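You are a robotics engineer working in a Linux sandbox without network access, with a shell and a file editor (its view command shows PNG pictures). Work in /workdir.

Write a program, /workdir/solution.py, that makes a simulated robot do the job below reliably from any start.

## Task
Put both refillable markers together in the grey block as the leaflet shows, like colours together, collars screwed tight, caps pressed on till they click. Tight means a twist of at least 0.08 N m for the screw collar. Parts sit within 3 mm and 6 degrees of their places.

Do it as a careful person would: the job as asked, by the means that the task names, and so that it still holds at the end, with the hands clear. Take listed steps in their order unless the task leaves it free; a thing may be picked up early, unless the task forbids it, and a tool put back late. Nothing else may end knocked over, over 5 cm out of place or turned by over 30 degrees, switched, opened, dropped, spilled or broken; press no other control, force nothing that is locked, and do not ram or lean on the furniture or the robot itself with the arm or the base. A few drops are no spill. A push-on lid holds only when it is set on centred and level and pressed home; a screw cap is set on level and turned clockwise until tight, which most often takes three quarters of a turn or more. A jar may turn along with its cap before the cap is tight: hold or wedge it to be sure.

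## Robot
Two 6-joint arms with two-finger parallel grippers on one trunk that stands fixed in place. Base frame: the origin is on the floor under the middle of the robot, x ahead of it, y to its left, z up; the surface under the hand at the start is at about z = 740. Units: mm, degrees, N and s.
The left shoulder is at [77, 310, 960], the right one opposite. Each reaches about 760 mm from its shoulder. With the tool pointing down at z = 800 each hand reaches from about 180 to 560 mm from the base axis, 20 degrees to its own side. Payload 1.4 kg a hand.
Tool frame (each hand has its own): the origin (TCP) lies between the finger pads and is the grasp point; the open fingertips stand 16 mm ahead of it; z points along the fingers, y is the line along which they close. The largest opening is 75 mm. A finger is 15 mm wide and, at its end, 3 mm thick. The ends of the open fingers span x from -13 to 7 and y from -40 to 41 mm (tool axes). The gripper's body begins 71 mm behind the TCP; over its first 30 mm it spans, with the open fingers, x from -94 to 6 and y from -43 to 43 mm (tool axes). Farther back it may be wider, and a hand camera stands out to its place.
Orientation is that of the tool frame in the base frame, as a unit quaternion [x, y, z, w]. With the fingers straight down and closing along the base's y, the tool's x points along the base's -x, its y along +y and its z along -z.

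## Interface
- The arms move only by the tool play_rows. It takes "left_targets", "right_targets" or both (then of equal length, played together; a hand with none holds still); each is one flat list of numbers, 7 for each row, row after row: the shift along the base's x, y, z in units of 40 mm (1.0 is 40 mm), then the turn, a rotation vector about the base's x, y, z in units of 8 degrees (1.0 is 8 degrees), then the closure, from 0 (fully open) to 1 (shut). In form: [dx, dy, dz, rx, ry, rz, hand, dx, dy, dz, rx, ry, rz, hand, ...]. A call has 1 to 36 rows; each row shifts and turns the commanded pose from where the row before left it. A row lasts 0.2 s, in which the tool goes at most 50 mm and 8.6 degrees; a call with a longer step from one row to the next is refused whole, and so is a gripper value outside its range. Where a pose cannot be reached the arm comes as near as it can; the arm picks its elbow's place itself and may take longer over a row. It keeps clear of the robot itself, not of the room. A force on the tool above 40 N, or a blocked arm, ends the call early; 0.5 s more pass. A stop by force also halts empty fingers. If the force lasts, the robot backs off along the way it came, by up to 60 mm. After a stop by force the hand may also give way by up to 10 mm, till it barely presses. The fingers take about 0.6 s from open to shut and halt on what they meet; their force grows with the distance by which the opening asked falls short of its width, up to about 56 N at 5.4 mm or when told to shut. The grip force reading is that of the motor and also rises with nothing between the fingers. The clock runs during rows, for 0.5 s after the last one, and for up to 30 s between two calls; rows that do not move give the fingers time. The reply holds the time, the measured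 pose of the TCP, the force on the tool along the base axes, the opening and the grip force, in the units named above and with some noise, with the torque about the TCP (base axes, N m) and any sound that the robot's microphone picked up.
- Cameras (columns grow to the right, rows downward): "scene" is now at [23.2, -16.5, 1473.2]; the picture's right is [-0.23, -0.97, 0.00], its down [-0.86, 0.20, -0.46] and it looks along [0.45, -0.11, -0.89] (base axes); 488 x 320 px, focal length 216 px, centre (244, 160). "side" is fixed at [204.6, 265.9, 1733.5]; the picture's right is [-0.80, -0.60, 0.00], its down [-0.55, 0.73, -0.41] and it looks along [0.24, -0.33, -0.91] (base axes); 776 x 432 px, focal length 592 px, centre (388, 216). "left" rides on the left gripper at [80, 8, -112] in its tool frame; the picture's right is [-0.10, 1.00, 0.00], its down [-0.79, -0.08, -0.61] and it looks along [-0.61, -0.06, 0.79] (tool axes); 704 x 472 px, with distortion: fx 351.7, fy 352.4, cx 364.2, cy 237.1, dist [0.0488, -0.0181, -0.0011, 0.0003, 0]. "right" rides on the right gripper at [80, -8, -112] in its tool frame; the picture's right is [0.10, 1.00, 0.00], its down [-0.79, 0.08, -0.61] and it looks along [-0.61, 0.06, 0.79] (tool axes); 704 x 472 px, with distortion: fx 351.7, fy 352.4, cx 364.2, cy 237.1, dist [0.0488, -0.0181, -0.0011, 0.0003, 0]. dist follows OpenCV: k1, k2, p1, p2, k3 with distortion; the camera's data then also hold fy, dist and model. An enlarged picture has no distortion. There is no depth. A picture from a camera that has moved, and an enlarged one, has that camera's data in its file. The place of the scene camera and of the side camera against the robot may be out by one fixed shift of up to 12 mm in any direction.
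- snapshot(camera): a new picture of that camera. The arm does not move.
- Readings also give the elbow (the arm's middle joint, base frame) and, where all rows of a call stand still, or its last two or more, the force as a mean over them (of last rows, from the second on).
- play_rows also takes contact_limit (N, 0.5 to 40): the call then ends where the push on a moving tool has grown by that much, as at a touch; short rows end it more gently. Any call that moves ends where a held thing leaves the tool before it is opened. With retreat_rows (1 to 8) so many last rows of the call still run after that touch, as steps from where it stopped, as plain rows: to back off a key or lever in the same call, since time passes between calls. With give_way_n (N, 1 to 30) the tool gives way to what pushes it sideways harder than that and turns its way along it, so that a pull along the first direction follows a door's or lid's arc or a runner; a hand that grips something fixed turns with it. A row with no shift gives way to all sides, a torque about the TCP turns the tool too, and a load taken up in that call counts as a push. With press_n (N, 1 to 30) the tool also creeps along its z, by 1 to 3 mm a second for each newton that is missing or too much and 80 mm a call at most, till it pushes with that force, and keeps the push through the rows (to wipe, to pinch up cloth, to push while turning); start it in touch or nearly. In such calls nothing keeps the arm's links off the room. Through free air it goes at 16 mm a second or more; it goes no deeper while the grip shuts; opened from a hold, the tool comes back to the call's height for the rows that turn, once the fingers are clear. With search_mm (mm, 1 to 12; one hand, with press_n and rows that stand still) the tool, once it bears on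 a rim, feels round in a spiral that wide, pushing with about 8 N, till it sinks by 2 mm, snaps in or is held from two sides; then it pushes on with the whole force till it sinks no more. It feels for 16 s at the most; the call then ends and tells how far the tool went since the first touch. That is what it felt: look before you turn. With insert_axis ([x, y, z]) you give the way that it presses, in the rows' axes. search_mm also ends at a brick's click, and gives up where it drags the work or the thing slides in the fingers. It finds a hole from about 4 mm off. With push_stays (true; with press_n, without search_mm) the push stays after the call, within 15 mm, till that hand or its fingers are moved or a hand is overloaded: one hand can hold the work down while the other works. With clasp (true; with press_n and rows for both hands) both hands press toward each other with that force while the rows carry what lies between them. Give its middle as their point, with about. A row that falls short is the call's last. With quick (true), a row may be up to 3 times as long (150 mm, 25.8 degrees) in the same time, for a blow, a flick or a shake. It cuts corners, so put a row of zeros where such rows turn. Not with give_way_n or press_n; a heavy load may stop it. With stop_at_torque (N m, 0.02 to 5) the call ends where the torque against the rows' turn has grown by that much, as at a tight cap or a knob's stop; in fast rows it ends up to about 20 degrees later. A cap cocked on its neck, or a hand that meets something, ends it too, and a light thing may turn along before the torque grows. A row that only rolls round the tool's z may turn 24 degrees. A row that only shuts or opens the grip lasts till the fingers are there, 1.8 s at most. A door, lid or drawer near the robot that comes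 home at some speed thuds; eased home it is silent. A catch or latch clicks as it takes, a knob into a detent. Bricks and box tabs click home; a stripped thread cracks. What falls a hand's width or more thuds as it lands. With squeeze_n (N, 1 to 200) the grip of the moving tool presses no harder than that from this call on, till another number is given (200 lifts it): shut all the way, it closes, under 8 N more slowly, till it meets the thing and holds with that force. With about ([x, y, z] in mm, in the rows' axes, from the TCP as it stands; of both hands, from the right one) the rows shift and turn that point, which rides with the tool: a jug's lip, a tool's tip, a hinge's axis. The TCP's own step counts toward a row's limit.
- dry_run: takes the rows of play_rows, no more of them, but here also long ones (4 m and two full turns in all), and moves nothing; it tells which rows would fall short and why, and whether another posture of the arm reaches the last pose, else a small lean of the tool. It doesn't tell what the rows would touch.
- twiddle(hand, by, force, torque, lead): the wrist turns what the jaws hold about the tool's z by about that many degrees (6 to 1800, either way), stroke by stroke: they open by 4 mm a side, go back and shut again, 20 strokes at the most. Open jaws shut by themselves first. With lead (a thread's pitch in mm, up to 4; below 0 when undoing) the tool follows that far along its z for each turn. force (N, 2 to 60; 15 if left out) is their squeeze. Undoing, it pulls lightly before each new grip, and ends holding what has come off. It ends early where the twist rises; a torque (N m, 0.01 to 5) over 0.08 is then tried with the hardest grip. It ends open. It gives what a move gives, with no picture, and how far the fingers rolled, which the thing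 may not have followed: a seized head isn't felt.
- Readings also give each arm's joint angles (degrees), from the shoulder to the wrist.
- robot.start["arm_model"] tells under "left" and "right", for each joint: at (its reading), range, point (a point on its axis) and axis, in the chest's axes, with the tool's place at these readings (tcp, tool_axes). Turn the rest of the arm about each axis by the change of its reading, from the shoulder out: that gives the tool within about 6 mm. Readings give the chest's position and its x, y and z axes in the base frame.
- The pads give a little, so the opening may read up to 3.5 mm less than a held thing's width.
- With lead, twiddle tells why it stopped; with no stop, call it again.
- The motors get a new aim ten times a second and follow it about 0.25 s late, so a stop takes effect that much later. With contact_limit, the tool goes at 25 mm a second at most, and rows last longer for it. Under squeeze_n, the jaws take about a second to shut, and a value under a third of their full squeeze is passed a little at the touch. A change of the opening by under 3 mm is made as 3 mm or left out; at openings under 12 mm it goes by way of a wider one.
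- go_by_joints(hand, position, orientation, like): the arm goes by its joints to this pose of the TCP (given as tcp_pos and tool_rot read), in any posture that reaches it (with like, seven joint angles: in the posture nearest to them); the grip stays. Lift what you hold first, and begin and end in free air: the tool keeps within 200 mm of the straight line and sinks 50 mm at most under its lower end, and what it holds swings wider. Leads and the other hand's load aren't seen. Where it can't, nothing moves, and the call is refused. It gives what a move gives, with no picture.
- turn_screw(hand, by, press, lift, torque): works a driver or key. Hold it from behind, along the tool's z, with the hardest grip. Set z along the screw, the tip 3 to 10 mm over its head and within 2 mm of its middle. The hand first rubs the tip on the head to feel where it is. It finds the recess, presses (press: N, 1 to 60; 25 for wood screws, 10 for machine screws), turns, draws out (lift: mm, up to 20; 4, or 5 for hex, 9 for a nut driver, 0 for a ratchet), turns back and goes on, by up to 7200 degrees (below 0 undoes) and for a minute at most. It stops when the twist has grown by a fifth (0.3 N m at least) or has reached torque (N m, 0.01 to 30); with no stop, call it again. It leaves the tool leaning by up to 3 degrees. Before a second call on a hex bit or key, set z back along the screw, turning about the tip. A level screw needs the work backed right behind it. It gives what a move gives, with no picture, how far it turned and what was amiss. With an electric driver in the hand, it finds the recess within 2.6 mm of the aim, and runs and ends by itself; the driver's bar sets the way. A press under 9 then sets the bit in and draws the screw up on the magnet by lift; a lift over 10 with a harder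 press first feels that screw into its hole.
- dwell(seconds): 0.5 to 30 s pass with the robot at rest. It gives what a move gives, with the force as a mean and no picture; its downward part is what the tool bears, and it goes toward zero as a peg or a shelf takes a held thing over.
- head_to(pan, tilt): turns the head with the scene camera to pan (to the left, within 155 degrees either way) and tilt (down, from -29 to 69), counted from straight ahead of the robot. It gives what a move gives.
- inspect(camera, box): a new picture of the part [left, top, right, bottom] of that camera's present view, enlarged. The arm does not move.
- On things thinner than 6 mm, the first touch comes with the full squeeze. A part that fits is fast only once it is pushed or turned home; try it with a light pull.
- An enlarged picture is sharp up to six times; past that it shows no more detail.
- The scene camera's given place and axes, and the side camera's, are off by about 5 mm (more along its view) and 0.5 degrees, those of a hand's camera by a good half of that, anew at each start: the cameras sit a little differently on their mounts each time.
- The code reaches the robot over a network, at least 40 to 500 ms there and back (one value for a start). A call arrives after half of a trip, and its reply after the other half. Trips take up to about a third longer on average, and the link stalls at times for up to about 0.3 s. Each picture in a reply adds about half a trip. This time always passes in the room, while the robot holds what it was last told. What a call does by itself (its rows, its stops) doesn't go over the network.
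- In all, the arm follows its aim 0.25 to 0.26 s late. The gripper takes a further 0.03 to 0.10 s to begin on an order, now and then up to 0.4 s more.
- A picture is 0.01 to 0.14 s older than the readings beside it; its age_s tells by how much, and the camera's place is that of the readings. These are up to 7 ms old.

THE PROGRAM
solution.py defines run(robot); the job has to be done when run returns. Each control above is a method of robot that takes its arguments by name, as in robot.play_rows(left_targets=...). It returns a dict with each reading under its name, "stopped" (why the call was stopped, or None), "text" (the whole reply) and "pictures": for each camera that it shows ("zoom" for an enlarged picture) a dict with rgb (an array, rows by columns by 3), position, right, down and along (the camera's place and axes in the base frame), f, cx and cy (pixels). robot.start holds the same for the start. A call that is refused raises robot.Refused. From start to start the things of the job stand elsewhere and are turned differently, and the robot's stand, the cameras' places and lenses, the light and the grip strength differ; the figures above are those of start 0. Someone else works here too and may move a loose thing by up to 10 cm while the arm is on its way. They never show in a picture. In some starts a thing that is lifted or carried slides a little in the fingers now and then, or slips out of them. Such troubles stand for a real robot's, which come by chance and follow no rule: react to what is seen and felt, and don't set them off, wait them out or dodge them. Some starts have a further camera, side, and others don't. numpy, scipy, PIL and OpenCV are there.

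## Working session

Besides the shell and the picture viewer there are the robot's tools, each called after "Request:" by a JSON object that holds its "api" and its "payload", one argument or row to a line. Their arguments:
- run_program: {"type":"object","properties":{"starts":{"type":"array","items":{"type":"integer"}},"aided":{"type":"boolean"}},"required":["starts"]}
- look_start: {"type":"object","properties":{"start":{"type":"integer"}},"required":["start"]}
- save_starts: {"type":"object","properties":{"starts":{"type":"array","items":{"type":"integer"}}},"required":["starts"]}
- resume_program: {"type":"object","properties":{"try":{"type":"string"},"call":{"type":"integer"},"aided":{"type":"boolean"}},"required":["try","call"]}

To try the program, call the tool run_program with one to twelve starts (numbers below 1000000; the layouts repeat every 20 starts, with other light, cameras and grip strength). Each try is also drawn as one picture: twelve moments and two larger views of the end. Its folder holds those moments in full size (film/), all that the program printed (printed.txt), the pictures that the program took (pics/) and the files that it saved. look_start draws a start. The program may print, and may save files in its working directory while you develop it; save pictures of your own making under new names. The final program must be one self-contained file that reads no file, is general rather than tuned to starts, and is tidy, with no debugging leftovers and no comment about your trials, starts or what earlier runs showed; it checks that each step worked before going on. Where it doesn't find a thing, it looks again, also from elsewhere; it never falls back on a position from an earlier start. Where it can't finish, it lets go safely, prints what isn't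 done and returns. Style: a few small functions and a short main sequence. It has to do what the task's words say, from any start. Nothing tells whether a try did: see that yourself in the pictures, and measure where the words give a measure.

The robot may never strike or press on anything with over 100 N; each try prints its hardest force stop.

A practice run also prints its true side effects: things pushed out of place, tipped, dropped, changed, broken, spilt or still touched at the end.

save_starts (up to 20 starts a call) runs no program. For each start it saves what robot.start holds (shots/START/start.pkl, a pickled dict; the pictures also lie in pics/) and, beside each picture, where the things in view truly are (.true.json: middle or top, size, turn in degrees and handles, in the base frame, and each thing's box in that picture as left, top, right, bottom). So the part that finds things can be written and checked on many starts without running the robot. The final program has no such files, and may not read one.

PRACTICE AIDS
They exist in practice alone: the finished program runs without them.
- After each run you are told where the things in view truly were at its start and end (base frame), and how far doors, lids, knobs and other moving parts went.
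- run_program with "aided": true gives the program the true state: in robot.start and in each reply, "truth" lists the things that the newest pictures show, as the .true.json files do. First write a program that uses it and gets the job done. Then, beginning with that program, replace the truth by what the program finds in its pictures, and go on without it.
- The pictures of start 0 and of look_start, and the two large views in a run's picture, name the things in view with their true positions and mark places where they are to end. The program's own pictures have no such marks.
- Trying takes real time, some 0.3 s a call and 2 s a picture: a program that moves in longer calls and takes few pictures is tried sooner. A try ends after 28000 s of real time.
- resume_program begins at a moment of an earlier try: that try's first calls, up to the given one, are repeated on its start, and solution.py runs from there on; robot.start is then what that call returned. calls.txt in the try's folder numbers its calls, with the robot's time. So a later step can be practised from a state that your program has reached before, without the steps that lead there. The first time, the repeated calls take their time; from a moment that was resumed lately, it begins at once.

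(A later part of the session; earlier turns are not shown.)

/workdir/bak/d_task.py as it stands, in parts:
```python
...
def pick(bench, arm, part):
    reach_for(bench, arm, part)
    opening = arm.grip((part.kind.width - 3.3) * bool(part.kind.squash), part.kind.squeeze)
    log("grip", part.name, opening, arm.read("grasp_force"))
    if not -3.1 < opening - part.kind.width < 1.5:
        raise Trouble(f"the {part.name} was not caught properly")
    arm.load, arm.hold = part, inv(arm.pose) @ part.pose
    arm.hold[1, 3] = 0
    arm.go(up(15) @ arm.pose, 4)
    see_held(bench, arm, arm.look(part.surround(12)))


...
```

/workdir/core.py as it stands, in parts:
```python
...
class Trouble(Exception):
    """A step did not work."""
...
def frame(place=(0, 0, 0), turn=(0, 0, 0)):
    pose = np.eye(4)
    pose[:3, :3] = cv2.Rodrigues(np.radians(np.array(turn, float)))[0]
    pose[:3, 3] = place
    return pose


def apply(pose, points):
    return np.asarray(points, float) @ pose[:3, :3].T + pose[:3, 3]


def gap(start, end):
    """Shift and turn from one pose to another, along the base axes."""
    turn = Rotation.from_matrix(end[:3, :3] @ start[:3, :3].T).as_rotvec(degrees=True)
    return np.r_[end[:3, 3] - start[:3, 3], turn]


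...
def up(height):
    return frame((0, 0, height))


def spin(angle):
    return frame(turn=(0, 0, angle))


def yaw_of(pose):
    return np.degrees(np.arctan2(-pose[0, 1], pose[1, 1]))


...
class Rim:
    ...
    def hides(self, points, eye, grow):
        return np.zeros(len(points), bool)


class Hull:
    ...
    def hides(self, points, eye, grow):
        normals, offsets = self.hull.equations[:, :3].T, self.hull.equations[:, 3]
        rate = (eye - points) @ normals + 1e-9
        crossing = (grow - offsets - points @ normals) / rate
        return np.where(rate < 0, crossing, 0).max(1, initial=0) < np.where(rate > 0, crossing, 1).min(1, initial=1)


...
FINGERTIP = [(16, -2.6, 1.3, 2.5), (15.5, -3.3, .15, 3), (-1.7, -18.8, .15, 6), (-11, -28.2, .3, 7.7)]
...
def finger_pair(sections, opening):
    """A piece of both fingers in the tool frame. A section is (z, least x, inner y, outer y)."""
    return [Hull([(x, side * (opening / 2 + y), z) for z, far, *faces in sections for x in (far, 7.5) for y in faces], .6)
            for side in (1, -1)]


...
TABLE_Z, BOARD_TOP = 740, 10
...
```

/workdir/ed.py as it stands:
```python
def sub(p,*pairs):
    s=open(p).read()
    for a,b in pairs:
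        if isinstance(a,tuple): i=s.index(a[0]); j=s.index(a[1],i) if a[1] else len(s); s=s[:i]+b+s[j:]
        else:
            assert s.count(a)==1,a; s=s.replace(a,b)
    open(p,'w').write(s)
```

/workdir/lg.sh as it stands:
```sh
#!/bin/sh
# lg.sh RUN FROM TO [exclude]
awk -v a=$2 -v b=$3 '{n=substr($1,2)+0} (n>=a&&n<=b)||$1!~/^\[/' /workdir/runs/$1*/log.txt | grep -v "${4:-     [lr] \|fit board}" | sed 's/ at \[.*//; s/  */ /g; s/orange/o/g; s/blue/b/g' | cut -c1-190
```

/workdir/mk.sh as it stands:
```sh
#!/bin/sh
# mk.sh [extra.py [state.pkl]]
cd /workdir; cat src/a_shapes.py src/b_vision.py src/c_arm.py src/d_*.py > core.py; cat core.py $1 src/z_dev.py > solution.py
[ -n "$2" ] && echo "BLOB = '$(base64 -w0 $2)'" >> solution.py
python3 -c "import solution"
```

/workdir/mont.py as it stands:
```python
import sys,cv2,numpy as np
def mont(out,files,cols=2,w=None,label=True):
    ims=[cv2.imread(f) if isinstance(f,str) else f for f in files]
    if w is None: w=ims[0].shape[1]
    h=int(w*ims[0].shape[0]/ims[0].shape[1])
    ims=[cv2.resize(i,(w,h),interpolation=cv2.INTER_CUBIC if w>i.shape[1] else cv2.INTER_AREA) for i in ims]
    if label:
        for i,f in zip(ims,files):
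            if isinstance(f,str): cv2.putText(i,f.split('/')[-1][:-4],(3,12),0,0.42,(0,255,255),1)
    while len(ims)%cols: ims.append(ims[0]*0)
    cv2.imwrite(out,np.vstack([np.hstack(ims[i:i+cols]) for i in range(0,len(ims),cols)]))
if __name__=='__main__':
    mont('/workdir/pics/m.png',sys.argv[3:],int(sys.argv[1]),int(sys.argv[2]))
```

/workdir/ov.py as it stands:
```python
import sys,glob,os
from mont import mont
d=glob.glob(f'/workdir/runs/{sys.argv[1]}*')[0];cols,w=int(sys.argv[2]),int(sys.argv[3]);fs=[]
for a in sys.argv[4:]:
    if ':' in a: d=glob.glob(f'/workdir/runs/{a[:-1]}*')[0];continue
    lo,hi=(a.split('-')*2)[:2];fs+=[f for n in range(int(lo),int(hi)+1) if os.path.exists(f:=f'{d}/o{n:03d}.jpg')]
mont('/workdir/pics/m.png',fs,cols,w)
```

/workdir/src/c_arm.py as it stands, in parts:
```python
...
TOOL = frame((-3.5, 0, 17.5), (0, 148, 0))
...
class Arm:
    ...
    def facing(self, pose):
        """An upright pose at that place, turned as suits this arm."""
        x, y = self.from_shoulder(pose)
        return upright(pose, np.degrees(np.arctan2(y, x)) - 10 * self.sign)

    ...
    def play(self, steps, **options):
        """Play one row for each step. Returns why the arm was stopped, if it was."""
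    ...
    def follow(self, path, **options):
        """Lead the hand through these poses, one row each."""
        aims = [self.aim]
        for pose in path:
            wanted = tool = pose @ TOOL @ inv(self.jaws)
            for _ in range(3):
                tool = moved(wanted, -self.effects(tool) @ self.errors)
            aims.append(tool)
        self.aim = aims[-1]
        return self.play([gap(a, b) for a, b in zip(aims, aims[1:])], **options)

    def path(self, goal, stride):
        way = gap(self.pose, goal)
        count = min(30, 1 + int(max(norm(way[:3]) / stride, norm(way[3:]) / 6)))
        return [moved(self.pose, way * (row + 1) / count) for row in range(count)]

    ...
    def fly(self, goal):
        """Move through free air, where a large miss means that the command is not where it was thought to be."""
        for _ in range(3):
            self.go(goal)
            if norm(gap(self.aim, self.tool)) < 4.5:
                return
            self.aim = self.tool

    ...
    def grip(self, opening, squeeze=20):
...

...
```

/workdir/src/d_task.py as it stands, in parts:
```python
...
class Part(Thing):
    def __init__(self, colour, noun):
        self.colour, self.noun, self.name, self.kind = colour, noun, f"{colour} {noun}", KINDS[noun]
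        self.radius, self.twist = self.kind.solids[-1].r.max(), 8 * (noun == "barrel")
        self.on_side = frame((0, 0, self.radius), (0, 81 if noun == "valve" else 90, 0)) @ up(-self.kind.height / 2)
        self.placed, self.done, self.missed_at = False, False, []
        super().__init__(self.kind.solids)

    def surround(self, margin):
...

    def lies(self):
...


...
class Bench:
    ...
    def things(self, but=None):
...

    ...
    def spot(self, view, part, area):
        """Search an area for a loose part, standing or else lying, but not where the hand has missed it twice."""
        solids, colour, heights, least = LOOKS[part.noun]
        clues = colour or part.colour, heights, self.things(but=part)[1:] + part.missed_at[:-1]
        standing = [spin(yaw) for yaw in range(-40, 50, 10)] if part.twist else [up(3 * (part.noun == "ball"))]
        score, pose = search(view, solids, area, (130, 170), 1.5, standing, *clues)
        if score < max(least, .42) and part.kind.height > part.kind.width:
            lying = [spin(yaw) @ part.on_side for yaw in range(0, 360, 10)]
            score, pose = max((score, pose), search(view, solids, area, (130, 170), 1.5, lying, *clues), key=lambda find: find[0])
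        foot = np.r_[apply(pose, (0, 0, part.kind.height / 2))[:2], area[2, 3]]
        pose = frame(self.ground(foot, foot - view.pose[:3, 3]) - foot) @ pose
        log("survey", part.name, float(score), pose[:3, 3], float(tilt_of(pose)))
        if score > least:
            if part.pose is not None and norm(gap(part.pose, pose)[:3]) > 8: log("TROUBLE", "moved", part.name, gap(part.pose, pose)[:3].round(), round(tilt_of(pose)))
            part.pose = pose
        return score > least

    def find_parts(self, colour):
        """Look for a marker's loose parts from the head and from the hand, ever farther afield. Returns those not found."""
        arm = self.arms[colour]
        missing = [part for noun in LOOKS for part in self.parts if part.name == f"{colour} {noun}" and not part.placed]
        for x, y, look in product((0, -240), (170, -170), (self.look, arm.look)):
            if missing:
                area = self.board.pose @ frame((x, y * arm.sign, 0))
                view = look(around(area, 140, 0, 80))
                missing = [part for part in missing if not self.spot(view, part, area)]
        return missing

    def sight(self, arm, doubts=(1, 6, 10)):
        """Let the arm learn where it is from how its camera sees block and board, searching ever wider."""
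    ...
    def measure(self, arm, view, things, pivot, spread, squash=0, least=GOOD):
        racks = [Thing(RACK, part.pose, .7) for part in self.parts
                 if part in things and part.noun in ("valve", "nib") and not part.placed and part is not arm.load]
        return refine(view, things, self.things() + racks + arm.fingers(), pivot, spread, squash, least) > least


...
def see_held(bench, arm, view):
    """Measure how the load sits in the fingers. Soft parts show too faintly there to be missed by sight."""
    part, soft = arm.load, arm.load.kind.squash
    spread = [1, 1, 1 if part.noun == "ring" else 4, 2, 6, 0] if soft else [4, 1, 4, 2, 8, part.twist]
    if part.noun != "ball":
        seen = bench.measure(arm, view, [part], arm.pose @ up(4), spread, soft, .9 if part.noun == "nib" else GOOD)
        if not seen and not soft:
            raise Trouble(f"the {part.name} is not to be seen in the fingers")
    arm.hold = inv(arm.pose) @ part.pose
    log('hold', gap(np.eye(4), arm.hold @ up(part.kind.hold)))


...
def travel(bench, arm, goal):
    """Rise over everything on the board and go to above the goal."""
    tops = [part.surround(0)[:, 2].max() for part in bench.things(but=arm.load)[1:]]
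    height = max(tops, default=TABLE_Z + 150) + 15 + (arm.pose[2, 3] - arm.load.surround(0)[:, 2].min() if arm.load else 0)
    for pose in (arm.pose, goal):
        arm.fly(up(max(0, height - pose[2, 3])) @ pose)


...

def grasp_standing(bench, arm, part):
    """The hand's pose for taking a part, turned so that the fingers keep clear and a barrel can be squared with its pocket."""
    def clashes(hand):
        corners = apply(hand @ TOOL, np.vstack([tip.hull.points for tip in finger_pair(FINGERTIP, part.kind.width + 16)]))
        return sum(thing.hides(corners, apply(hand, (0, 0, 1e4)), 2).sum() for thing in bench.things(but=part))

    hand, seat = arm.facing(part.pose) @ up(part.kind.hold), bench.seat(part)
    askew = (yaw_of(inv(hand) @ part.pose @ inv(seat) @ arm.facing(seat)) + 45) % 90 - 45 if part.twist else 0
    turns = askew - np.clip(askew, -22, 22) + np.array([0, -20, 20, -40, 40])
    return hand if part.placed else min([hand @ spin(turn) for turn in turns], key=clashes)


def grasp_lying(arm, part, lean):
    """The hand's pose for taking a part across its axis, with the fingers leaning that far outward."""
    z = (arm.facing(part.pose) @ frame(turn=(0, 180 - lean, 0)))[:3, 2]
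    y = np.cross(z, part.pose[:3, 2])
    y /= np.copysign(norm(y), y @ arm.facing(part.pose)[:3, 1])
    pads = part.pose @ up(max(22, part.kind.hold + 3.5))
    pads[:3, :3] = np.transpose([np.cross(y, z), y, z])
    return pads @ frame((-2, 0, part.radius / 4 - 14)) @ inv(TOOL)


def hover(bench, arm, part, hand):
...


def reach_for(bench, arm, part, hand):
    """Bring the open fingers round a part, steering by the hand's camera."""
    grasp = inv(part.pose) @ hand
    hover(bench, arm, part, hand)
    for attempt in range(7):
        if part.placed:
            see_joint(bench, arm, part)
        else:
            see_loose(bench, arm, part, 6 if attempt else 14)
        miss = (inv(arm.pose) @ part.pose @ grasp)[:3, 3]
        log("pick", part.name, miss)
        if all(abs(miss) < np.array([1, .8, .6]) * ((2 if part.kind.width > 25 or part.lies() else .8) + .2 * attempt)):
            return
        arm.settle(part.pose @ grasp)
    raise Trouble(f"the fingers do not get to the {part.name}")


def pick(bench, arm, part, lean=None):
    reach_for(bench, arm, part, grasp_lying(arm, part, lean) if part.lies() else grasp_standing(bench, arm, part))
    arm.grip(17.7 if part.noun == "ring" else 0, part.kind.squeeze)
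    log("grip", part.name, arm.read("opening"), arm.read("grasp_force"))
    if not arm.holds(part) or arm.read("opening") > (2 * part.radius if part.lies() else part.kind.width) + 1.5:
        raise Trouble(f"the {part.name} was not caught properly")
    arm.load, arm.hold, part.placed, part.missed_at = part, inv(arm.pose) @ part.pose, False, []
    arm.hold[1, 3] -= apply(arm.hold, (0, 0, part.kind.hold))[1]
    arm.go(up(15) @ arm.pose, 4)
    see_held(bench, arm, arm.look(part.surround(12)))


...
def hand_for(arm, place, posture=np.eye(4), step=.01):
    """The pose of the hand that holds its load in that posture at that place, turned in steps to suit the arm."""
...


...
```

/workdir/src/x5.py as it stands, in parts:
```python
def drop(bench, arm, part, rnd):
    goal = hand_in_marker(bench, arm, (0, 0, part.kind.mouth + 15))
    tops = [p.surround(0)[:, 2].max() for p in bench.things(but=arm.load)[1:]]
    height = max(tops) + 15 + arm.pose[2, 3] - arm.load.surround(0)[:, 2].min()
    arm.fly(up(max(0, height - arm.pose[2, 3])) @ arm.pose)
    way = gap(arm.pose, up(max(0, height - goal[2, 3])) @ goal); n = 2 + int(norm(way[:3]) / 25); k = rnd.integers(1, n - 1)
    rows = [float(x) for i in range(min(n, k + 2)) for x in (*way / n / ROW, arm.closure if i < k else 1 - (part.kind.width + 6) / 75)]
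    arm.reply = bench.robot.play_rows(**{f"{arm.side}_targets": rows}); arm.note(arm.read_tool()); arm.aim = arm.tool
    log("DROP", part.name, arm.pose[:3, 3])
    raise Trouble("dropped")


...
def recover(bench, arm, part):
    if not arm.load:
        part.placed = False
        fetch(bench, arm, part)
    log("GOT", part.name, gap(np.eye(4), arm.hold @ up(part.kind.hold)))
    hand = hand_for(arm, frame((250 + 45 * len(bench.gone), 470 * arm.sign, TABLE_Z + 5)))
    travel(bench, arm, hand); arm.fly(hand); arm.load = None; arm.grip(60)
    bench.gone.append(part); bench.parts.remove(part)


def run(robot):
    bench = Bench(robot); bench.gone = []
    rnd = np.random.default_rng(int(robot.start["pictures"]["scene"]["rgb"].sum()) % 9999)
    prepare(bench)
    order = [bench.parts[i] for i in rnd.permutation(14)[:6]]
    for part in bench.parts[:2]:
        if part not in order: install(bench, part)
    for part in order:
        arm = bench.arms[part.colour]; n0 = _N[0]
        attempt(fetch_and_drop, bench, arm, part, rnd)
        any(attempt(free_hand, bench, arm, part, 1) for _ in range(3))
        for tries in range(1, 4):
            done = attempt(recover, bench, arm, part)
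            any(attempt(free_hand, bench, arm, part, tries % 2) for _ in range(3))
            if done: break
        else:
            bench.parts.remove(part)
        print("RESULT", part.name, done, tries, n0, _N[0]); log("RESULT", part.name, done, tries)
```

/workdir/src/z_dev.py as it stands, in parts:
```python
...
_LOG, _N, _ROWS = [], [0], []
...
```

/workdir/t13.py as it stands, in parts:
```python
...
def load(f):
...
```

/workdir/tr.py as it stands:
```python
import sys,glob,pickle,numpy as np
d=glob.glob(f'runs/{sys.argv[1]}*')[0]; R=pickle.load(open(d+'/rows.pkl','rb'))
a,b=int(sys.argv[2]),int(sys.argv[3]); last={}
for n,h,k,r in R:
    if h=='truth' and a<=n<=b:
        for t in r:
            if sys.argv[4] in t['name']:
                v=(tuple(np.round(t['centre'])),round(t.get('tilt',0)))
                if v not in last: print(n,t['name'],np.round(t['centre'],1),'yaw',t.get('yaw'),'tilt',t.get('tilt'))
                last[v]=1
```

```bash
cd /workdir && python3 - <<'E'
import pickle,numpy as np,glob
np.set_printoptions(suppress=True,precision=1,linewidth=200)
R=pickle.load(open('runs/029_start103/rows.pkl','rb'))
m=R[0][3]['arm_model']['left']; print(m['range'])
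for n,h,k,r in R:
    if h=='left' and 256<=n<=290: print(n,r['left_tcp_pos'],r['left_joint angles'],r['text'][:0], [l for l in r['text'].split('\n') if 'short' in l or 'reach' in l][:1])
R=pickle.load(open('runs/029_start100/rows.pkl','rb'))
for n,h,k,r in R:
    if h=='right' and 195<=n<=213: print(n,r['right_tcp_pos'],r['right_joint angles'],r['text'][:0], [l for l in r['text'].split('\n') if 'short' in l or 'reach' in l][:1])
E
python3 tr.py 029_start103 250 290 valve;  ./lg.sh 029_start103 256 276 "fit \|learn\|survey . [cbrn]\|sight\|far " | cut -c1-130
```

```text
[[-148.0, 173.0], [-88.0, 118.0], [0.0, 0.0], [2.0, 175.0], [-88.0, 88.0], [2.0, 178.0], [-118.0, 118.0]]
257 [347.3, 72.8, 772.4] [33.5, 23.1, 0.0, 143.7, -28.9, 76.4, -11.2]  []
258 [349.1, 73.7, 877.5] [33.1, 2.2, 0.0, 135.5, 0.5, 76.2, -11.5]  []
259 [344.8, 74.4, 878.6] [33.4, 1.1, 0.0, 136.5, 0.2, 75.6, -13.0]  []
261 [341.6, 72.5, 783.2] [34.0, 19.8, 0.0, 144.6, -26.6, 75.9, -12.7]  []
263 [341.6, 73.2, 758.4] [33.9, 26.3, 0.0, 145.1, -33.4, 75.9, -12.7]  []
264 [341.6, 72.1, 758.7] [34.1, 26.3, 0.0, 145.0, -33.4, 75.9, -12.7]  []
265 [344.4, 73.1, 870.1] [33.6, 2.5, 0.0, 137.2, -1.7, 75.8, -12.9]  []
266 [324.4, 332.4, 951.9] [-7.5, -20.2, 0.0, 130.2, 39.0, 86.1, -11.5]  []
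270 [325.3, 332.8, 951.4] [-7.6, -19.8, 0.0, 130.1, 39.0, 86.1, -11.6]  []
271 [490.3, -158.4, 883.1] [48.9, 71.7, 0.0, 19.1, 54.7, 87.1, -46.1]  ['left hand out of reach, approached as far as the arm can: row 22 (row 22: the arm is stretched; short by 18.0 mm and 3.0 degrees)']
272 [491.0, -161.6, 883.7] [48.9, 72.5, 0.0, 17.5, 54.8, 86.5, -46.4]  ['left hand out of reach, approached as far as the arm can: row 1 (row 1: the arm is stretched; short by 21.0 mm and 3.0 degrees)']
273 [491.3, -163.2, 882.7] [49.0, 72.9, 0.0, 17.1, 54.7, 86.3, -46.7]  ['left hand out of reach, approached as far as the arm can: row 1 (row 1: the arm is stretched; short by 19.0 mm and 3.0 degrees)']
275 [491.9, -167.5, 873.8] [49.2, 74.7, 0.0, 15.6, 54.2, 86.2, -47.4]  ['left hand out of reach, approached as far as the arm can: row 1 (row 1: the arm is stretched; short by 8.0 mm and 1.0 degrees)']
277 [496.8, -176.2, 839.5] [49.2, 78.4, 0.0, 16.3, 49.7, 85.3, -49.3]  ['left hand out of reach, approached as far as the arm can: row 8 (row 8: the arm is stretched; short by 9.0 mm and 1.0 degrees)']
279 [495.9, -170.4, 839.8] [48.8, 76.5, 0.0, 19.4, 49.4, 84.7, -49.7]  ['left hand out of reach, approached as far as the arm can: row 4 (row 4: the arm is stretched; short by 9.0 mm and 1.0 degrees)']
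281 [499.0, -168.2, 846.1] [48.4, 76.6, 0.0, 18.0, 50.5, 84.4, -50.0]  ['left hand out of reach, approached as far as the arm can: row 4 (row 4: the arm is stretched; short by 9.0 mm and 1.0 degrees)']
283 [500.9, -170.7, 851.2] [48.3, 77.2, 0.0, 15.9, 51.0, 84.0, -50.3]  ['left hand out of reach, approached as far as the arm can: row 4 (row 4: the arm is stretched; short by 8.0 mm and 1.0 degrees)']
285 [499.5, -164.3, 852.4] [47.8, 74.8, 0.0, 20.1, 50.4, 83.3, -50.3]  ['left hand out of reach, approached as far as the arm can: row 4 (row 4: the arm is stretched; short by 12.0 mm and 1.0 degrees)']
287 [500.5, -164.0, 854.5] [47.8, 75.4, 0.0, 18.3, 51.4, 83.5, -50.5]  ['left hand out of reach, approached as far as the arm can: row 5 (row 5: the arm is stretched; short by 12.0 mm and 1.0 degrees)']
289 [501.9, -162.2, 855.1] [47.5, 74.9, 0.0, 19.3, 51.1, 83.0, -51.0]  ['left hand out of reach, approached as far as the arm can: row 5 (row 5: the arm is stretched; short by 12.0 mm and 1.0 degrees)']
290 [501.9, -162.1, 855.0] [47.5, 74.9, 0.0, 19.3, 51.1, 83.0, -51.0]  []
195 [306.2, -152.3, 763.8] [30.7, 30.9, 0.0, 119.1, 29.8, 88.2, -5.2]  []
196 [306.1, -152.4, 763.4] [30.7, 31.0, 0.0, 119.1, 29.7, 88.2, -5.2]  []
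197 [306.4, -153.0, 873.6] [30.6, 17.2, 0.0, 109.5, 53.2, 88.2, -5.3]  []
198 [309.0, -149.9, 868.7] [32.2, 47.7, 0.0, 76.0, 87.5, 91.2, -3.1]  ['right hand out of reach, approached as far as the arm can: row 7 (row 7: joint 4 at its end (1 is at the shoulder); short by 1.0 mm and 5.0 degrees)']
199 [308.3, -150.5, 867.7] [32.2, 48.1, 0.0, 75.9, 87.7, 91.2, -3.1]  ['right hand out of reach, approached as far as the arm can: row 1 (row 1: joint 4 at its end (1 is at the shoulder); short by 1.0 mm and 3.0 degrees)']
200 [307.0, -151.1, 867.0] [32.2, 48.1, 0.0, 76.3, 87.5, 91.3, -2.9]  ['right hand out of reach, approached as far as the arm can: row 1 (row 1: joint 4 at its end (1 is at the shoulder); short by 2.0 mm and 3.0 degrees)']
202 [308.8, -148.9, 789.5] [32.7, 63.4, 0.0, 70.6, 84.1, 92.1, -1.8]  []
204 [310.1, -149.5, 764.0] [32.4, 66.9, 0.0, 69.9, 81.2, 91.9, -1.7]  []
206 [309.3, -148.9, 763.2] [32.5, 67.1, 0.0, 69.7, 81.3, 91.9, -1.6]  []
207 [309.5, -149.3, 777.2] [32.5, 65.2, 0.0, 70.2, 82.8, 91.9, -1.7]  []
209 [309.3, -150.4, 817.8] [32.3, 60.0, 0.0, 70.4, 87.9, 91.9, -1.7]  ['right hand out of reach, approached as far as the arm can: row 3 (row 3: joint 4 at its end (1 is at the shoulder); short by 22.0 mm and 0.0 degrees)']
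210 [308.3, -150.6, 821.4] [32.4, 58.7, 0.0, 71.5, 87.5, 91.8, -1.7]  ['right hand out of reach, approached as far as the arm can: row 1 (row 1: joint 4 at its end (1 is at the shoulder); short by 18.0 mm and 0.0 degrees)']
211 [308.0, -151.1, 823.9] [32.3, 58.3, 0.0, 71.7, 87.7, 91.8, -1.7]  ['right hand out of reach, approached as far as the arm can: row 1 (row 1: joint 4 at its end (1 is at the shoulder); short by 17.0 mm and 0.0 degrees)']
212 [327.3, -104.6, 861.3] [34.4, 21.1, 0.0, 106.4, 45.7, 85.0, -5.8]  []
213 [327.3, -104.6, 861.3] [34.4, 21.1, 0.0, 106.4, 45.7, 85.0, -5.8]  []
250 paint valve [354.  60. 750.] yaw -3.0 tilt 80
250 paint valve [ 502. -211.  760.] yaw -72.0 tilt 80
254 paint valve [358.  58. 750.] yaw 3.0 tilt 81
255 paint valve [358.  58. 764.] yaw 3.0 tilt 81
256 paint valve [358.  58. 765.] yaw 3.0 tilt 81
258 paint valve [359.  57. 869.] yaw 2.0 tilt 81
259 paint valve [355.  59. 870.] yaw 0.0 tilt 81
260 paint valve [355.  59. 870.] yaw 0.0 tilt 82
261 paint valve [352.  58. 776.] yaw 0.0 tilt 82
262 paint valve [352.  58. 775.] yaw 0.0 tilt 81
263 paint valve [352.  58. 751.] yaw -1.0 tilt 81
264 paint valve [351.  55. 750.] yaw -74.0 tilt 80
[256] Trouble the o valve is not to be seen in the fingers
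[256] saved
[257] l 3 [0. 0. 0. 0. 0. 0.] t 366.10 F [-0.1, -0.3, -2.0] M [-0.03, -0.04, 0.02] op 13.20 13.80 
[258] l 5 [ 1.9 1.2 105.9 -0.1 -0.1 0.1] t 367.80 F [-2.3, 1.2, -0.1] M [-0.04, -0.05, 0.01] op 13.20 13.90 
[259] l 1 [-5.5 0.3 -0. 0.1 -0.8 -2. ] t 368.80 F [3.0, -2.3, -0.3] M [0.05, 0.02, 0.05] op 13.20 13.70 
[261] l 4 [ -1.9 -1.3 -95.4 0.1 0.1 -0.2] t 371.20 F [0.0, 1.3, 0.3] M [0.0, -0.01, -0.02] op 13.20 13.70 
[263] l 7 [ -0.4 -0.2 -25.1 0. 0. -0. ] t 374.10 F [-1.1, 0.7, 1.9] M [0.03, 0.01, -0.01] op 13.20 13.50 
[264] l 2 [0. 0. 0. 0. 0. 0.] {'squeeze_n': 20} t 375.30 F [-0.5, 1.7, 0.3] M [0.0, -0.01, 0.0] op 30.40 0.10 
[265] l 5 [ 2.3 0.4 112.6 0.1 -0. 0.4] t 377.10 F [1.3, -0.9, -2.6] M [-0.02, -0.06, 0.04] op 30.40 0.10 
[266] l 12 [-20. 259.2 81.2 10.3 9.6 48.3] t 380.20 F [-2.0, 0.1, -2.0] M [0.01, -0.05, 0.01] op 30.40 0.00 
[267] survey o cap 0.83 [613.82 210.82 752.25] 0.00
[267] survey o collar 0.83 [540.38 135.76 752.25] 0.00
[267] survey o ring 0.94 [537.33 206.25 752.25] 0.00
[267] survey o valve 0.00 [542.86 169.26 752.25] 0.00
[267] survey o ball 0.50 [474.31 231.7 755.25] 0.00
[267] survey o nib 0.57 [474.35 182.2 752.25] 0.00
[268] survey o valve 0.00 [542.86 169.26 752.25] 0.00
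[269] survey o valve 0.55 [ 504.68 -228.58 760.32] 81.00
[269] TROUBLE moved o valve [ 141. -277. 8.] 81
[270] l 1 [ 1. 0.6 -0.2 -0.2 -0. -0. ] t 382.80 F [-1.5, -0.7, -0.5] M [-0.03, 0.01, 0.05] op 30.40 0.10 
[271] l 23 [ 179.6 -533.4 -74.1 19.1 -14.9 -91.4] t 388.00 F [0.9, -3.3, 0.6] M [0.06, 0.03, 0.05] op 30.40 0.00 
[272] l 2 [ 13.7 -42.3 -5.5 1.1 -1.2 -7.2] t 388.90 F [-1.3, 1.7, 0.3] M [-0.04, -0.01, 0.01] op 30.40 0.10 
[273] l 2 [ 13. -39.2 -6.1 1.8 -1.1 -6.5] t 390.10 F [-2.4, 1.8, 1.5] M [-0.03, -0.03, -0.04] op 30.40 0.10 
[275] l 12 [ 8.7 -39.5 -76.3 2. -0.8 -6.6] t 391.50 F [-0.7, 2.5, 1.7] M [-0.02, -0.02, 0.02] op 30.40 0.10 
[276] pick o valve [ 34.87 -29.71 -95.9 ]
```

```bash
cd /workdir && ./lg.sh 029_start105 203 222 "fit \|learn\|survey\|sight\|far " | cut -c1-130;  ./lg.sh 029_start108 154 172 "fit \|learn\|survey\|sight\|far " | cut -c1-130; ./lg.sh 029_start103 430 447 "fit \|learn\|survey\|sight\|far " | cut -c1-130; python3 ov.py 029_start105 3 520 208 210 220 029_start108: 159 161 171;
```

```text
[203] TROUBLE moved b barrel [ 18. -36. -8.] 90
[204] r 1 [ 1.2 -0.5 1.2 -0.2 -0.6 -0.2] t 296.70 F [-1.2, -0.1, 0.0] M [0.0, 0.04, -0.01] op 48.60 0.00 
[205] r 16 [241.8 187.9 -68.2 -37. -10.8 81.1] t 300.80 F [-6.5, -2.5, -0.7] M [0.01, -0.05, -0.08] op 48.60 0.10 
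[207] r 10 [ -0.2 1. -60.1 0.2 -0.2 -0. ] t 304.10 F [-1.9, -1.2, -0.2] M [0.01, 0.0, -0.03] op 48.60 0.10 
[208] pick b barrel [ 9.66 22.04 -32.85]
[209] r 10 [ -2.4 0.6 -40.4 -0. 0. -0.2] t 307.60 F [-2.2, 0.3, 5.0] M [0.05, 0.17, -0.03] op 48.30 0.10 
[210] pick b barrel [ 4.67 2.02 -8.97]
[211] r 9 [ 9.5 1.3 -4.4 -1.1 0.8 9.1] t 311.00 F [-3.5, -1.4, 6.9] M [-0.04, 0.14, -0.04] op 48.30 0.10 
[212] pick b barrel [-1.46 3.9 -2.97]
[213] r 8 [-0.8 -2.2 -2.2 -0. 0.3 -0.1] t 313.80 F [-4.9, -0.8, 7.5] M [-0.03, 0.18, -0.04] op 48.30 0.00 
[214] pick b barrel [-1.28 4.11 -2.53]
[215] r 8 [-0.8 -1.2 -1.9 -0.2 0.3 -0.1] t 316.70 F [-4.4, -1.6, 7.5] M [-0.05, 0.16, -0.01] op 48.30 0.00 
[216] pick b barrel [-0.68 4.65 -2.13]
[217] r 8 [-1.4 -1.1 -2.3 -0.2 0.4 -0. ] t 319.50 F [-4.5, -0.5, 10.3] M [-0.04, 0.22, -0.05] op 48.30 0.20 
[218] pick b barrel [-0.37 4.6 -1.96]
[219] r 8 [-1.4 -0.7 -1.9 -0.1 0.3 -0.1] t 322.30 F [-5.9, -1.3, 13.2] M [-0.08, 0.32, -0.04] op 48.30 0.20 
[220] pick b barrel [-0.26 4.14 -2.08]
[221] r 8 [-1.3 -0.7 -2. -0.1 0.3 -0.1] t 325.20 F [-7.8, -1.6, 15.6] M [-0.11, 0.43, -0.04] op 48.30 0.00 
[221] Trouble the fingers do not get to the b barrel
[221] saved
[222] r 3 [0. 0. 0. 0. 0. 0.] t 326.50 F [-5.9, -0.4, 14.0] M [-0.11, 0.39, -0.03] op 47.90 0.00 
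[154] TROUBLE moved b cap [ 40. -61. 17.] 90
[155] r 1 [ 0.6 -0.4 -1.4 0.1 -0.1 -0.3] t 244.40 F [1.5, -0.7, 1.7] M [0.01, 0.01, -0.01] op 49.60 0.00 
[156] r 14 [291. 123.6 -77.3 44.3 7.6 -49. ] t 248.10 F [-6.5, -0.2, -0.3] M [-0.02, -0.02, 0.05] op 49.60 0.10 
[158] r 10 [ -2.3 6.7 -57.9 0.5 0.4 0.8] t 251.70 F [2.0, 0.9, 0.7] M [-0.01, -0.01, 0.04] op 49.60 0.10 
[159] pick b cap [ 15.73 -19.57 -27.52]
[160] r 11 [ 1.5 0.4 -37.8 -0.2 -0.1 2.6] t 255.50 F [2.8, -0.6, 2.7] M [-0.09, 0.16, -0.03] op 49.60 0.10 
[161] pick b cap [ 0.15 -3.07 -2.71]
[162] r 8 [-1. 0. -2. -0. 0.2 0.1] t 258.60 F [-5.4, 0.2, 4.1] M [-0.07, 0.03, -0.07] op 49.60 0.10 
[163] pick b cap [-0.08 -4.59 -1.71]
[164] r 8 [-1.5 -0.6 -2.1 -0.1 0.4 0.1] t 261.90 F [0.3, -1.2, 5.7] M [-0.11, 0.1, -0.04] op 49.40 0.00 
[165] pick b cap [ 0.18 -4.69 -1.5 ]
[166] r 8 [-1.4 -0.7 -2. -0.1 0.5 0.1] t 265.10 F [-6.8, -0.6, 7.0] M [-0.05, 0.02, -0.02] op 49.40 0.20 
[167] pick b cap [ 0.71 -3.97 -1.65]
[168] r 8 [-0.8 -0.8 -1.8 -0.3 0.3 0. ] t 268.20 F [0.1, -1.1, 6.4] M [-0.1, 0.11, -0.01] op 49.40 0.00 
[169] pick b cap [ 0.73 -4. -1.52]
[170] r 8 [-1.2 -0.5 -1.9 -0.3 0.3 -0.1] t 271.40 F [-0.2, -1.1, 8.7] M [-0.09, 0.24, 0.01] op 49.40 0.10 
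[171] pick b cap [ 0.65 -4.08 -1.41]
[172] r 8 [-1.1 -0.5 -2. -0.3 0.2 -0.1] t 274.40 F [-4.9, -1.4, 8.5] M [-0.02, 0.16, 0.03] op 49.40 0.00 
[172] Trouble the fingers do not get to the b cap
[172] saved
[430] l 5 [ -0.4 2.6 104.4 -0.1 -0.7 -0.3] t 611.80 F [0.3, -0.2, -2.9] M [-0.03, -0.08, 0.0] op 43.60 0.10 
[431] l 4 [ 0.2 -1.6 2.8 15.3 12.5 -0.1] t 613.30 F [-3.1, 2.7, -0.1] M [-0.05, -0.02, 0.04] op 43.60 0.00 
[433] l 10 [ -0.5 -1.4 -61.4 0.1 0.1 -0.1] t 616.40 F [-0.5, 0.1, 1.0] M [0.02, 0.01, 0.0] op 43.60 0.10 
[434] pick o collar [ 1.22 2.43 -47.14]
[435] l 11 [ 2.3 -0.3 -46.6 0.3 0.5 0.1] t 619.70 F [-0.2, 1.9, 6.0] M [-0.11, 0.07, -0.05] op 43.60 0.00 
[436] pick o collar [-1.81 -0.78 -4.09]
[437] l 8 [-1. 0. -2.2 0.2 0.1 0.2] t 622.30 F [-2.9, 2.7, 10.3] M [-0.16, 0.09, -0.06] op 43.60 0.00 
[438] pick o collar [-3.23 -0.08 -3.69]
[439] l 8 [-1.1 0.5 -1.7 0.4 0.2 -0.1] t 624.90 F [-2.3, 5.1, 13.8] M [-0.32, 0.18, -0.08] op 43.60 0.10 
[440] pick o collar [ 0.11 -3.26 -2.7 ]
[441] l 8 [-1.4 -1.3 -1.3 -0.1 0.2 -0. ] t 627.60 F [-1.6, 3.4, 12.3] M [-0.18, 0.1, -0.09] op 43.60 0.00 
[442] pick o collar [-5.44 1.38 -3.42]
[443] l 8 [-0.7 2.4 -1.8 0.5 0.3 0.1] t 630.20 F [-2.1, 7.0, 14.8] M [-0.33, 0.21, -0.12] op 43.20 0.00 
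[444] pick o collar [ 0.03 -2.86 -0.45]
[445] l 8 [-1. -1. -0.2 -0.1 0.1 -0.2] t 632.90 F [-0.6, 1.1, 0.8] M [-0.02, 0.01, -0.02] op 43.60 0.10 
[446] pick o collar [5.81 3.46 6.77]
[447] l 9 [ 3.7 -0.6 3.7 -0.4 -0.3 0.1] t 635.80 F [2.5, -0.7, -0.9] M [-0.03, 0.03, -0.02] op 43.60 0.00 
[447] Trouble the fingers do not get to the o collar
[447] saved
```

View /workdir/pics/m.png

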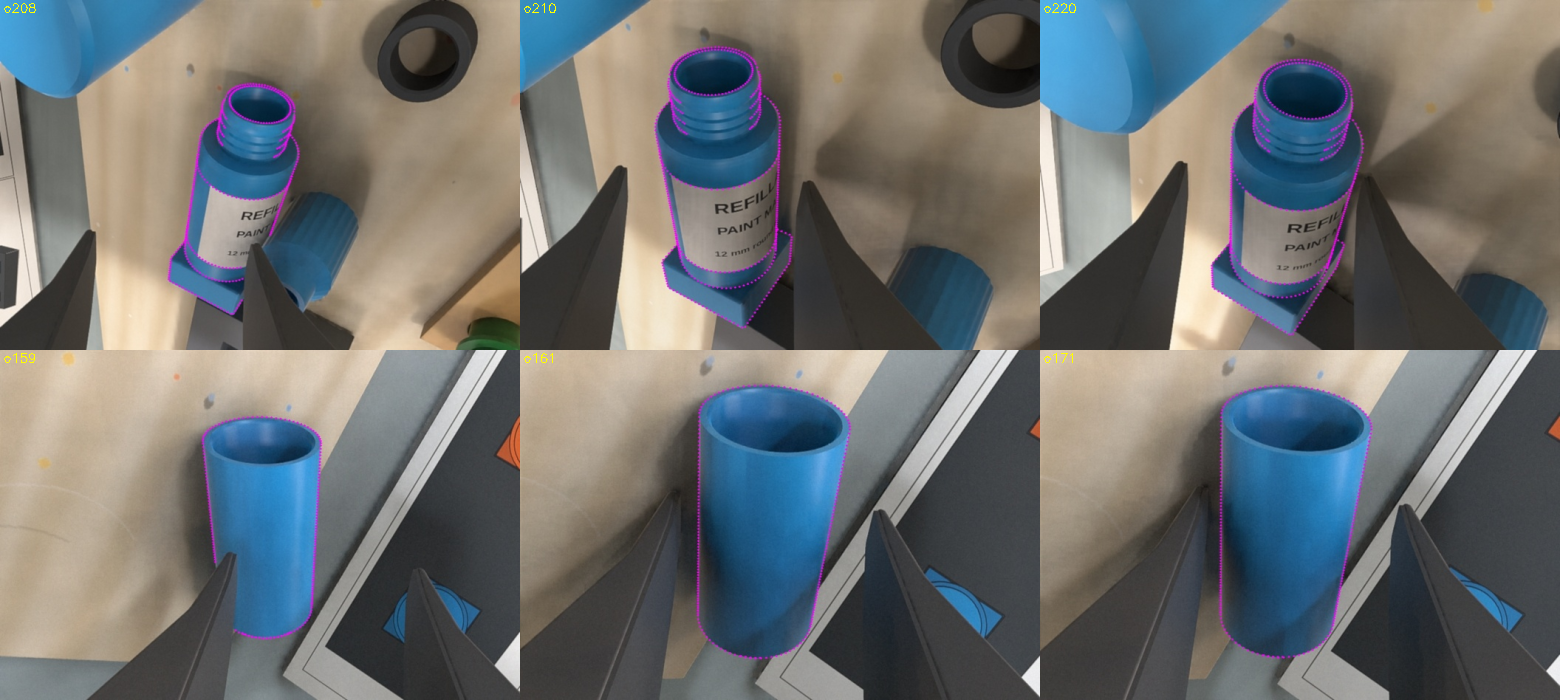

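```bash
cd /workdir && cp -r src bak/src_029 && python3 - <<'E'
from ed import sub
sub('src/c_arm.py',
('''        self.aim = aims[-1]
        return self.play([gap(a, b) for a, b in zip(aims, aims[1:])], **options)
''','''        self.aim, (first, *steps) = aims[-1], [gap(a, b) for a, b in zip(aims, aims[1:])]
        rows = 1 + int(max(norm(first[:3]) / 48, norm(first[3:]) / 8.4))
        return self.play([first / rows] * rows + steps, **options)
'''),
('''"""Lead the hand through these poses, one row each."""''','''"""Lead the hand through these poses, one row each after the first."""'''),
('count = min(30, 1 +','count = min(26, 1 +'))
sub('src/d_task.py',
('''        self.placed, self.done, self.missed_at = False, False, []
''','''        self.placed, self.done, self.missed_at, self.approaches = False, False, [], 0
'''),
('''        if score < max(least, .42) and part.kind.height > part.kind.width:''','''        if (score < max(least, .42) or part.missed_at) and part.noun != "ball":'''),
('''        for x, y, look in product((0, -240), (170, -170), (self.look, arm.look)):''','''        for y, x, look in product((170, -170, 480), (0, -240), (self.look, arm.look)):'''),
('''if part in things and part.noun in ("valve", "nib") and not part.placed and part is not arm.load]''','''if part in things and part.noun in ("valve", "nib") and not (part.placed or part is arm.load or part.lies())]'''),
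('''        if not seen and not soft:
''','''        if not (seen or soft or part.lies()):
'''),
('''Soft parts show too faintly there to be missed by sight."""''','''Soft or lying parts show too faintly there to be missed by sight."""'''),
('''    """Rise over everything on the board and go to above the goal."""
    tops = [part.surround(0)[:, 2].max() for part in bench.things(but=arm.load)[1:]]
    height = max(tops, default=TABLE_Z + 150) + 15 +''','''    """Rise over all that is not well beyond the way, and go to above the goal."""
    beyond = max(arm.pose[0, 3], goal[0, 3]) + 105
    tops = [part.surround(0)[:, 2].max() for part in bench.things(but=arm.load)[1:] if part.pose[0, 3] < beyond]
    height = max([TABLE_Z + 50, *tops]) + 15 +'''),
(('def grasp_standing','def grasp_lying'),'''def grasp_standing(bench, arm, part):
    """The hand's pose for taking a part, turned so that fingers and view are clear and a barrel can be squared with its pocket."""
    def clashes(hand):
        corners = apply(hand @ TOOL, np.vstack([tip.hull.points for tip in finger_pair(FINGERTIP, part.kind.width + 16)]))
        middle, eye = apply(part.pose, [(0, 0, part.kind.height / 2)]), (hand @ TOOL @ arm.mount)[:3, 3]
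        return sum(thing.hides(corners, apply(hand, (0, 0, 1e4)), 2).sum() + 3 * thing.hides(middle, eye, 5).sum()
                   for thing in bench.things(but=part))

    hand, seat = arm.facing(part.pose) @ up(part.kind.hold), bench.seat(part)
    askew = (yaw_of(inv(hand) @ part.pose @ inv(seat) @ arm.facing(seat)) + 45) % 90 - 45 if part.twist else 0
    turns = askew - np.clip(askew, -22, 22) + np.roll([0, -20, 20, -40, 40], -part.approaches)
    return hand if part.placed else min([hand @ spin(turn) for turn in turns], key=clashes)


'''),
('''up(max(22, part.kind.hold + 3.5))''','''up(min(max(22, part.kind.hold + 3.5), part.kind.height - 5))'''),
('''    grasp = inv(part.pose) @ hand
    hover(bench, arm, part, hand)
''','''    grasp = inv(part.pose) @ hand
    hover(bench, arm, part, hand)
    part.approaches += 1
'''),
('''        if all(abs(miss) < np.array([1, .8, .6]) * ((2 if part.kind.width > 25 or part.lies() else .8) + .2 * attempt)):
''','''        slack = 2 + 1.5 * attempt if part.lies() else (2 if part.kind.width > 25 else .8) + .2 * attempt
        if all(abs(miss) < slack * np.array([1, .8, .6])):
'''),
('''    arm.load, arm.hold, part.placed, part.missed_at = part, inv(arm.pose) @ part.pose, False, []
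''','''    arm.load, arm.hold = part, inv(arm.pose) @ part.pose
    part.placed, part.missed_at, part.approaches = False, [], 0
'''))
sub('src/x5.py',
("travel(bench, arm, hand); arm.fly(hand); arm.load = None; arm.grip(60)","arm.fly(up(880 - arm.pose[2, 3]) @ arm.pose); arm.fly(up(880 - hand[2, 3]) @ hand); arm.fly(hand); arm.load = None; arm.grip(60)"),
("hand_for(arm, frame((250 + 45 * len(bench.gone), 470 * arm.sign, TABLE_Z + 5)))","hand_for(arm, frame((220, (690 + 0 * len(bench.gone)) * arm.sign, TABLE_Z + 30)))"),
("""        else:
            bench.parts.remove(part)
""","""        else:
            print("RESULT", part.name, False, n0, _N[0]); return
"""),
('''print("RESULT", part.name, done, tries, n0''','''print("OK", part.name, tries, n0'''),
('''raise Trouble("dropped")''','''raise Trouble("d")'''))
E
grep -n "gap(a, b)" -A3 src/c_arm.py; python3 - <<'E'
from PIL import Image
im=Image.open('/workdir/start0/pics/000_side.png'); print(im.size)
E
```

```text
121:        self.aim, (first, *steps) = aims[-1], [gap(a, b) for a, b in zip(aims, aims[1:])]
122-        rows = 1 + int(max(norm(first[:3]) / 48, norm(first[3:]) / 8.4))
123-        return self.play([first / rows] * rows + steps, **options)
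124-
(776, 432)
```

View /workdir/start0/pics/000_side.png

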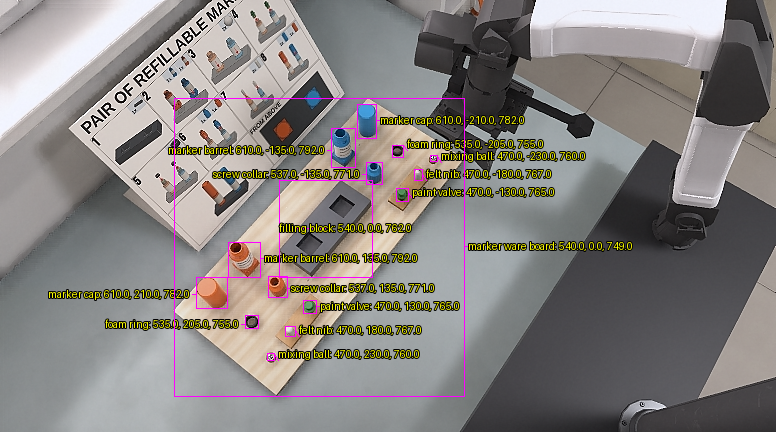

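```bash
cd /workdir && ./mk.sh src/x5.py
```

```text
(no output)
```

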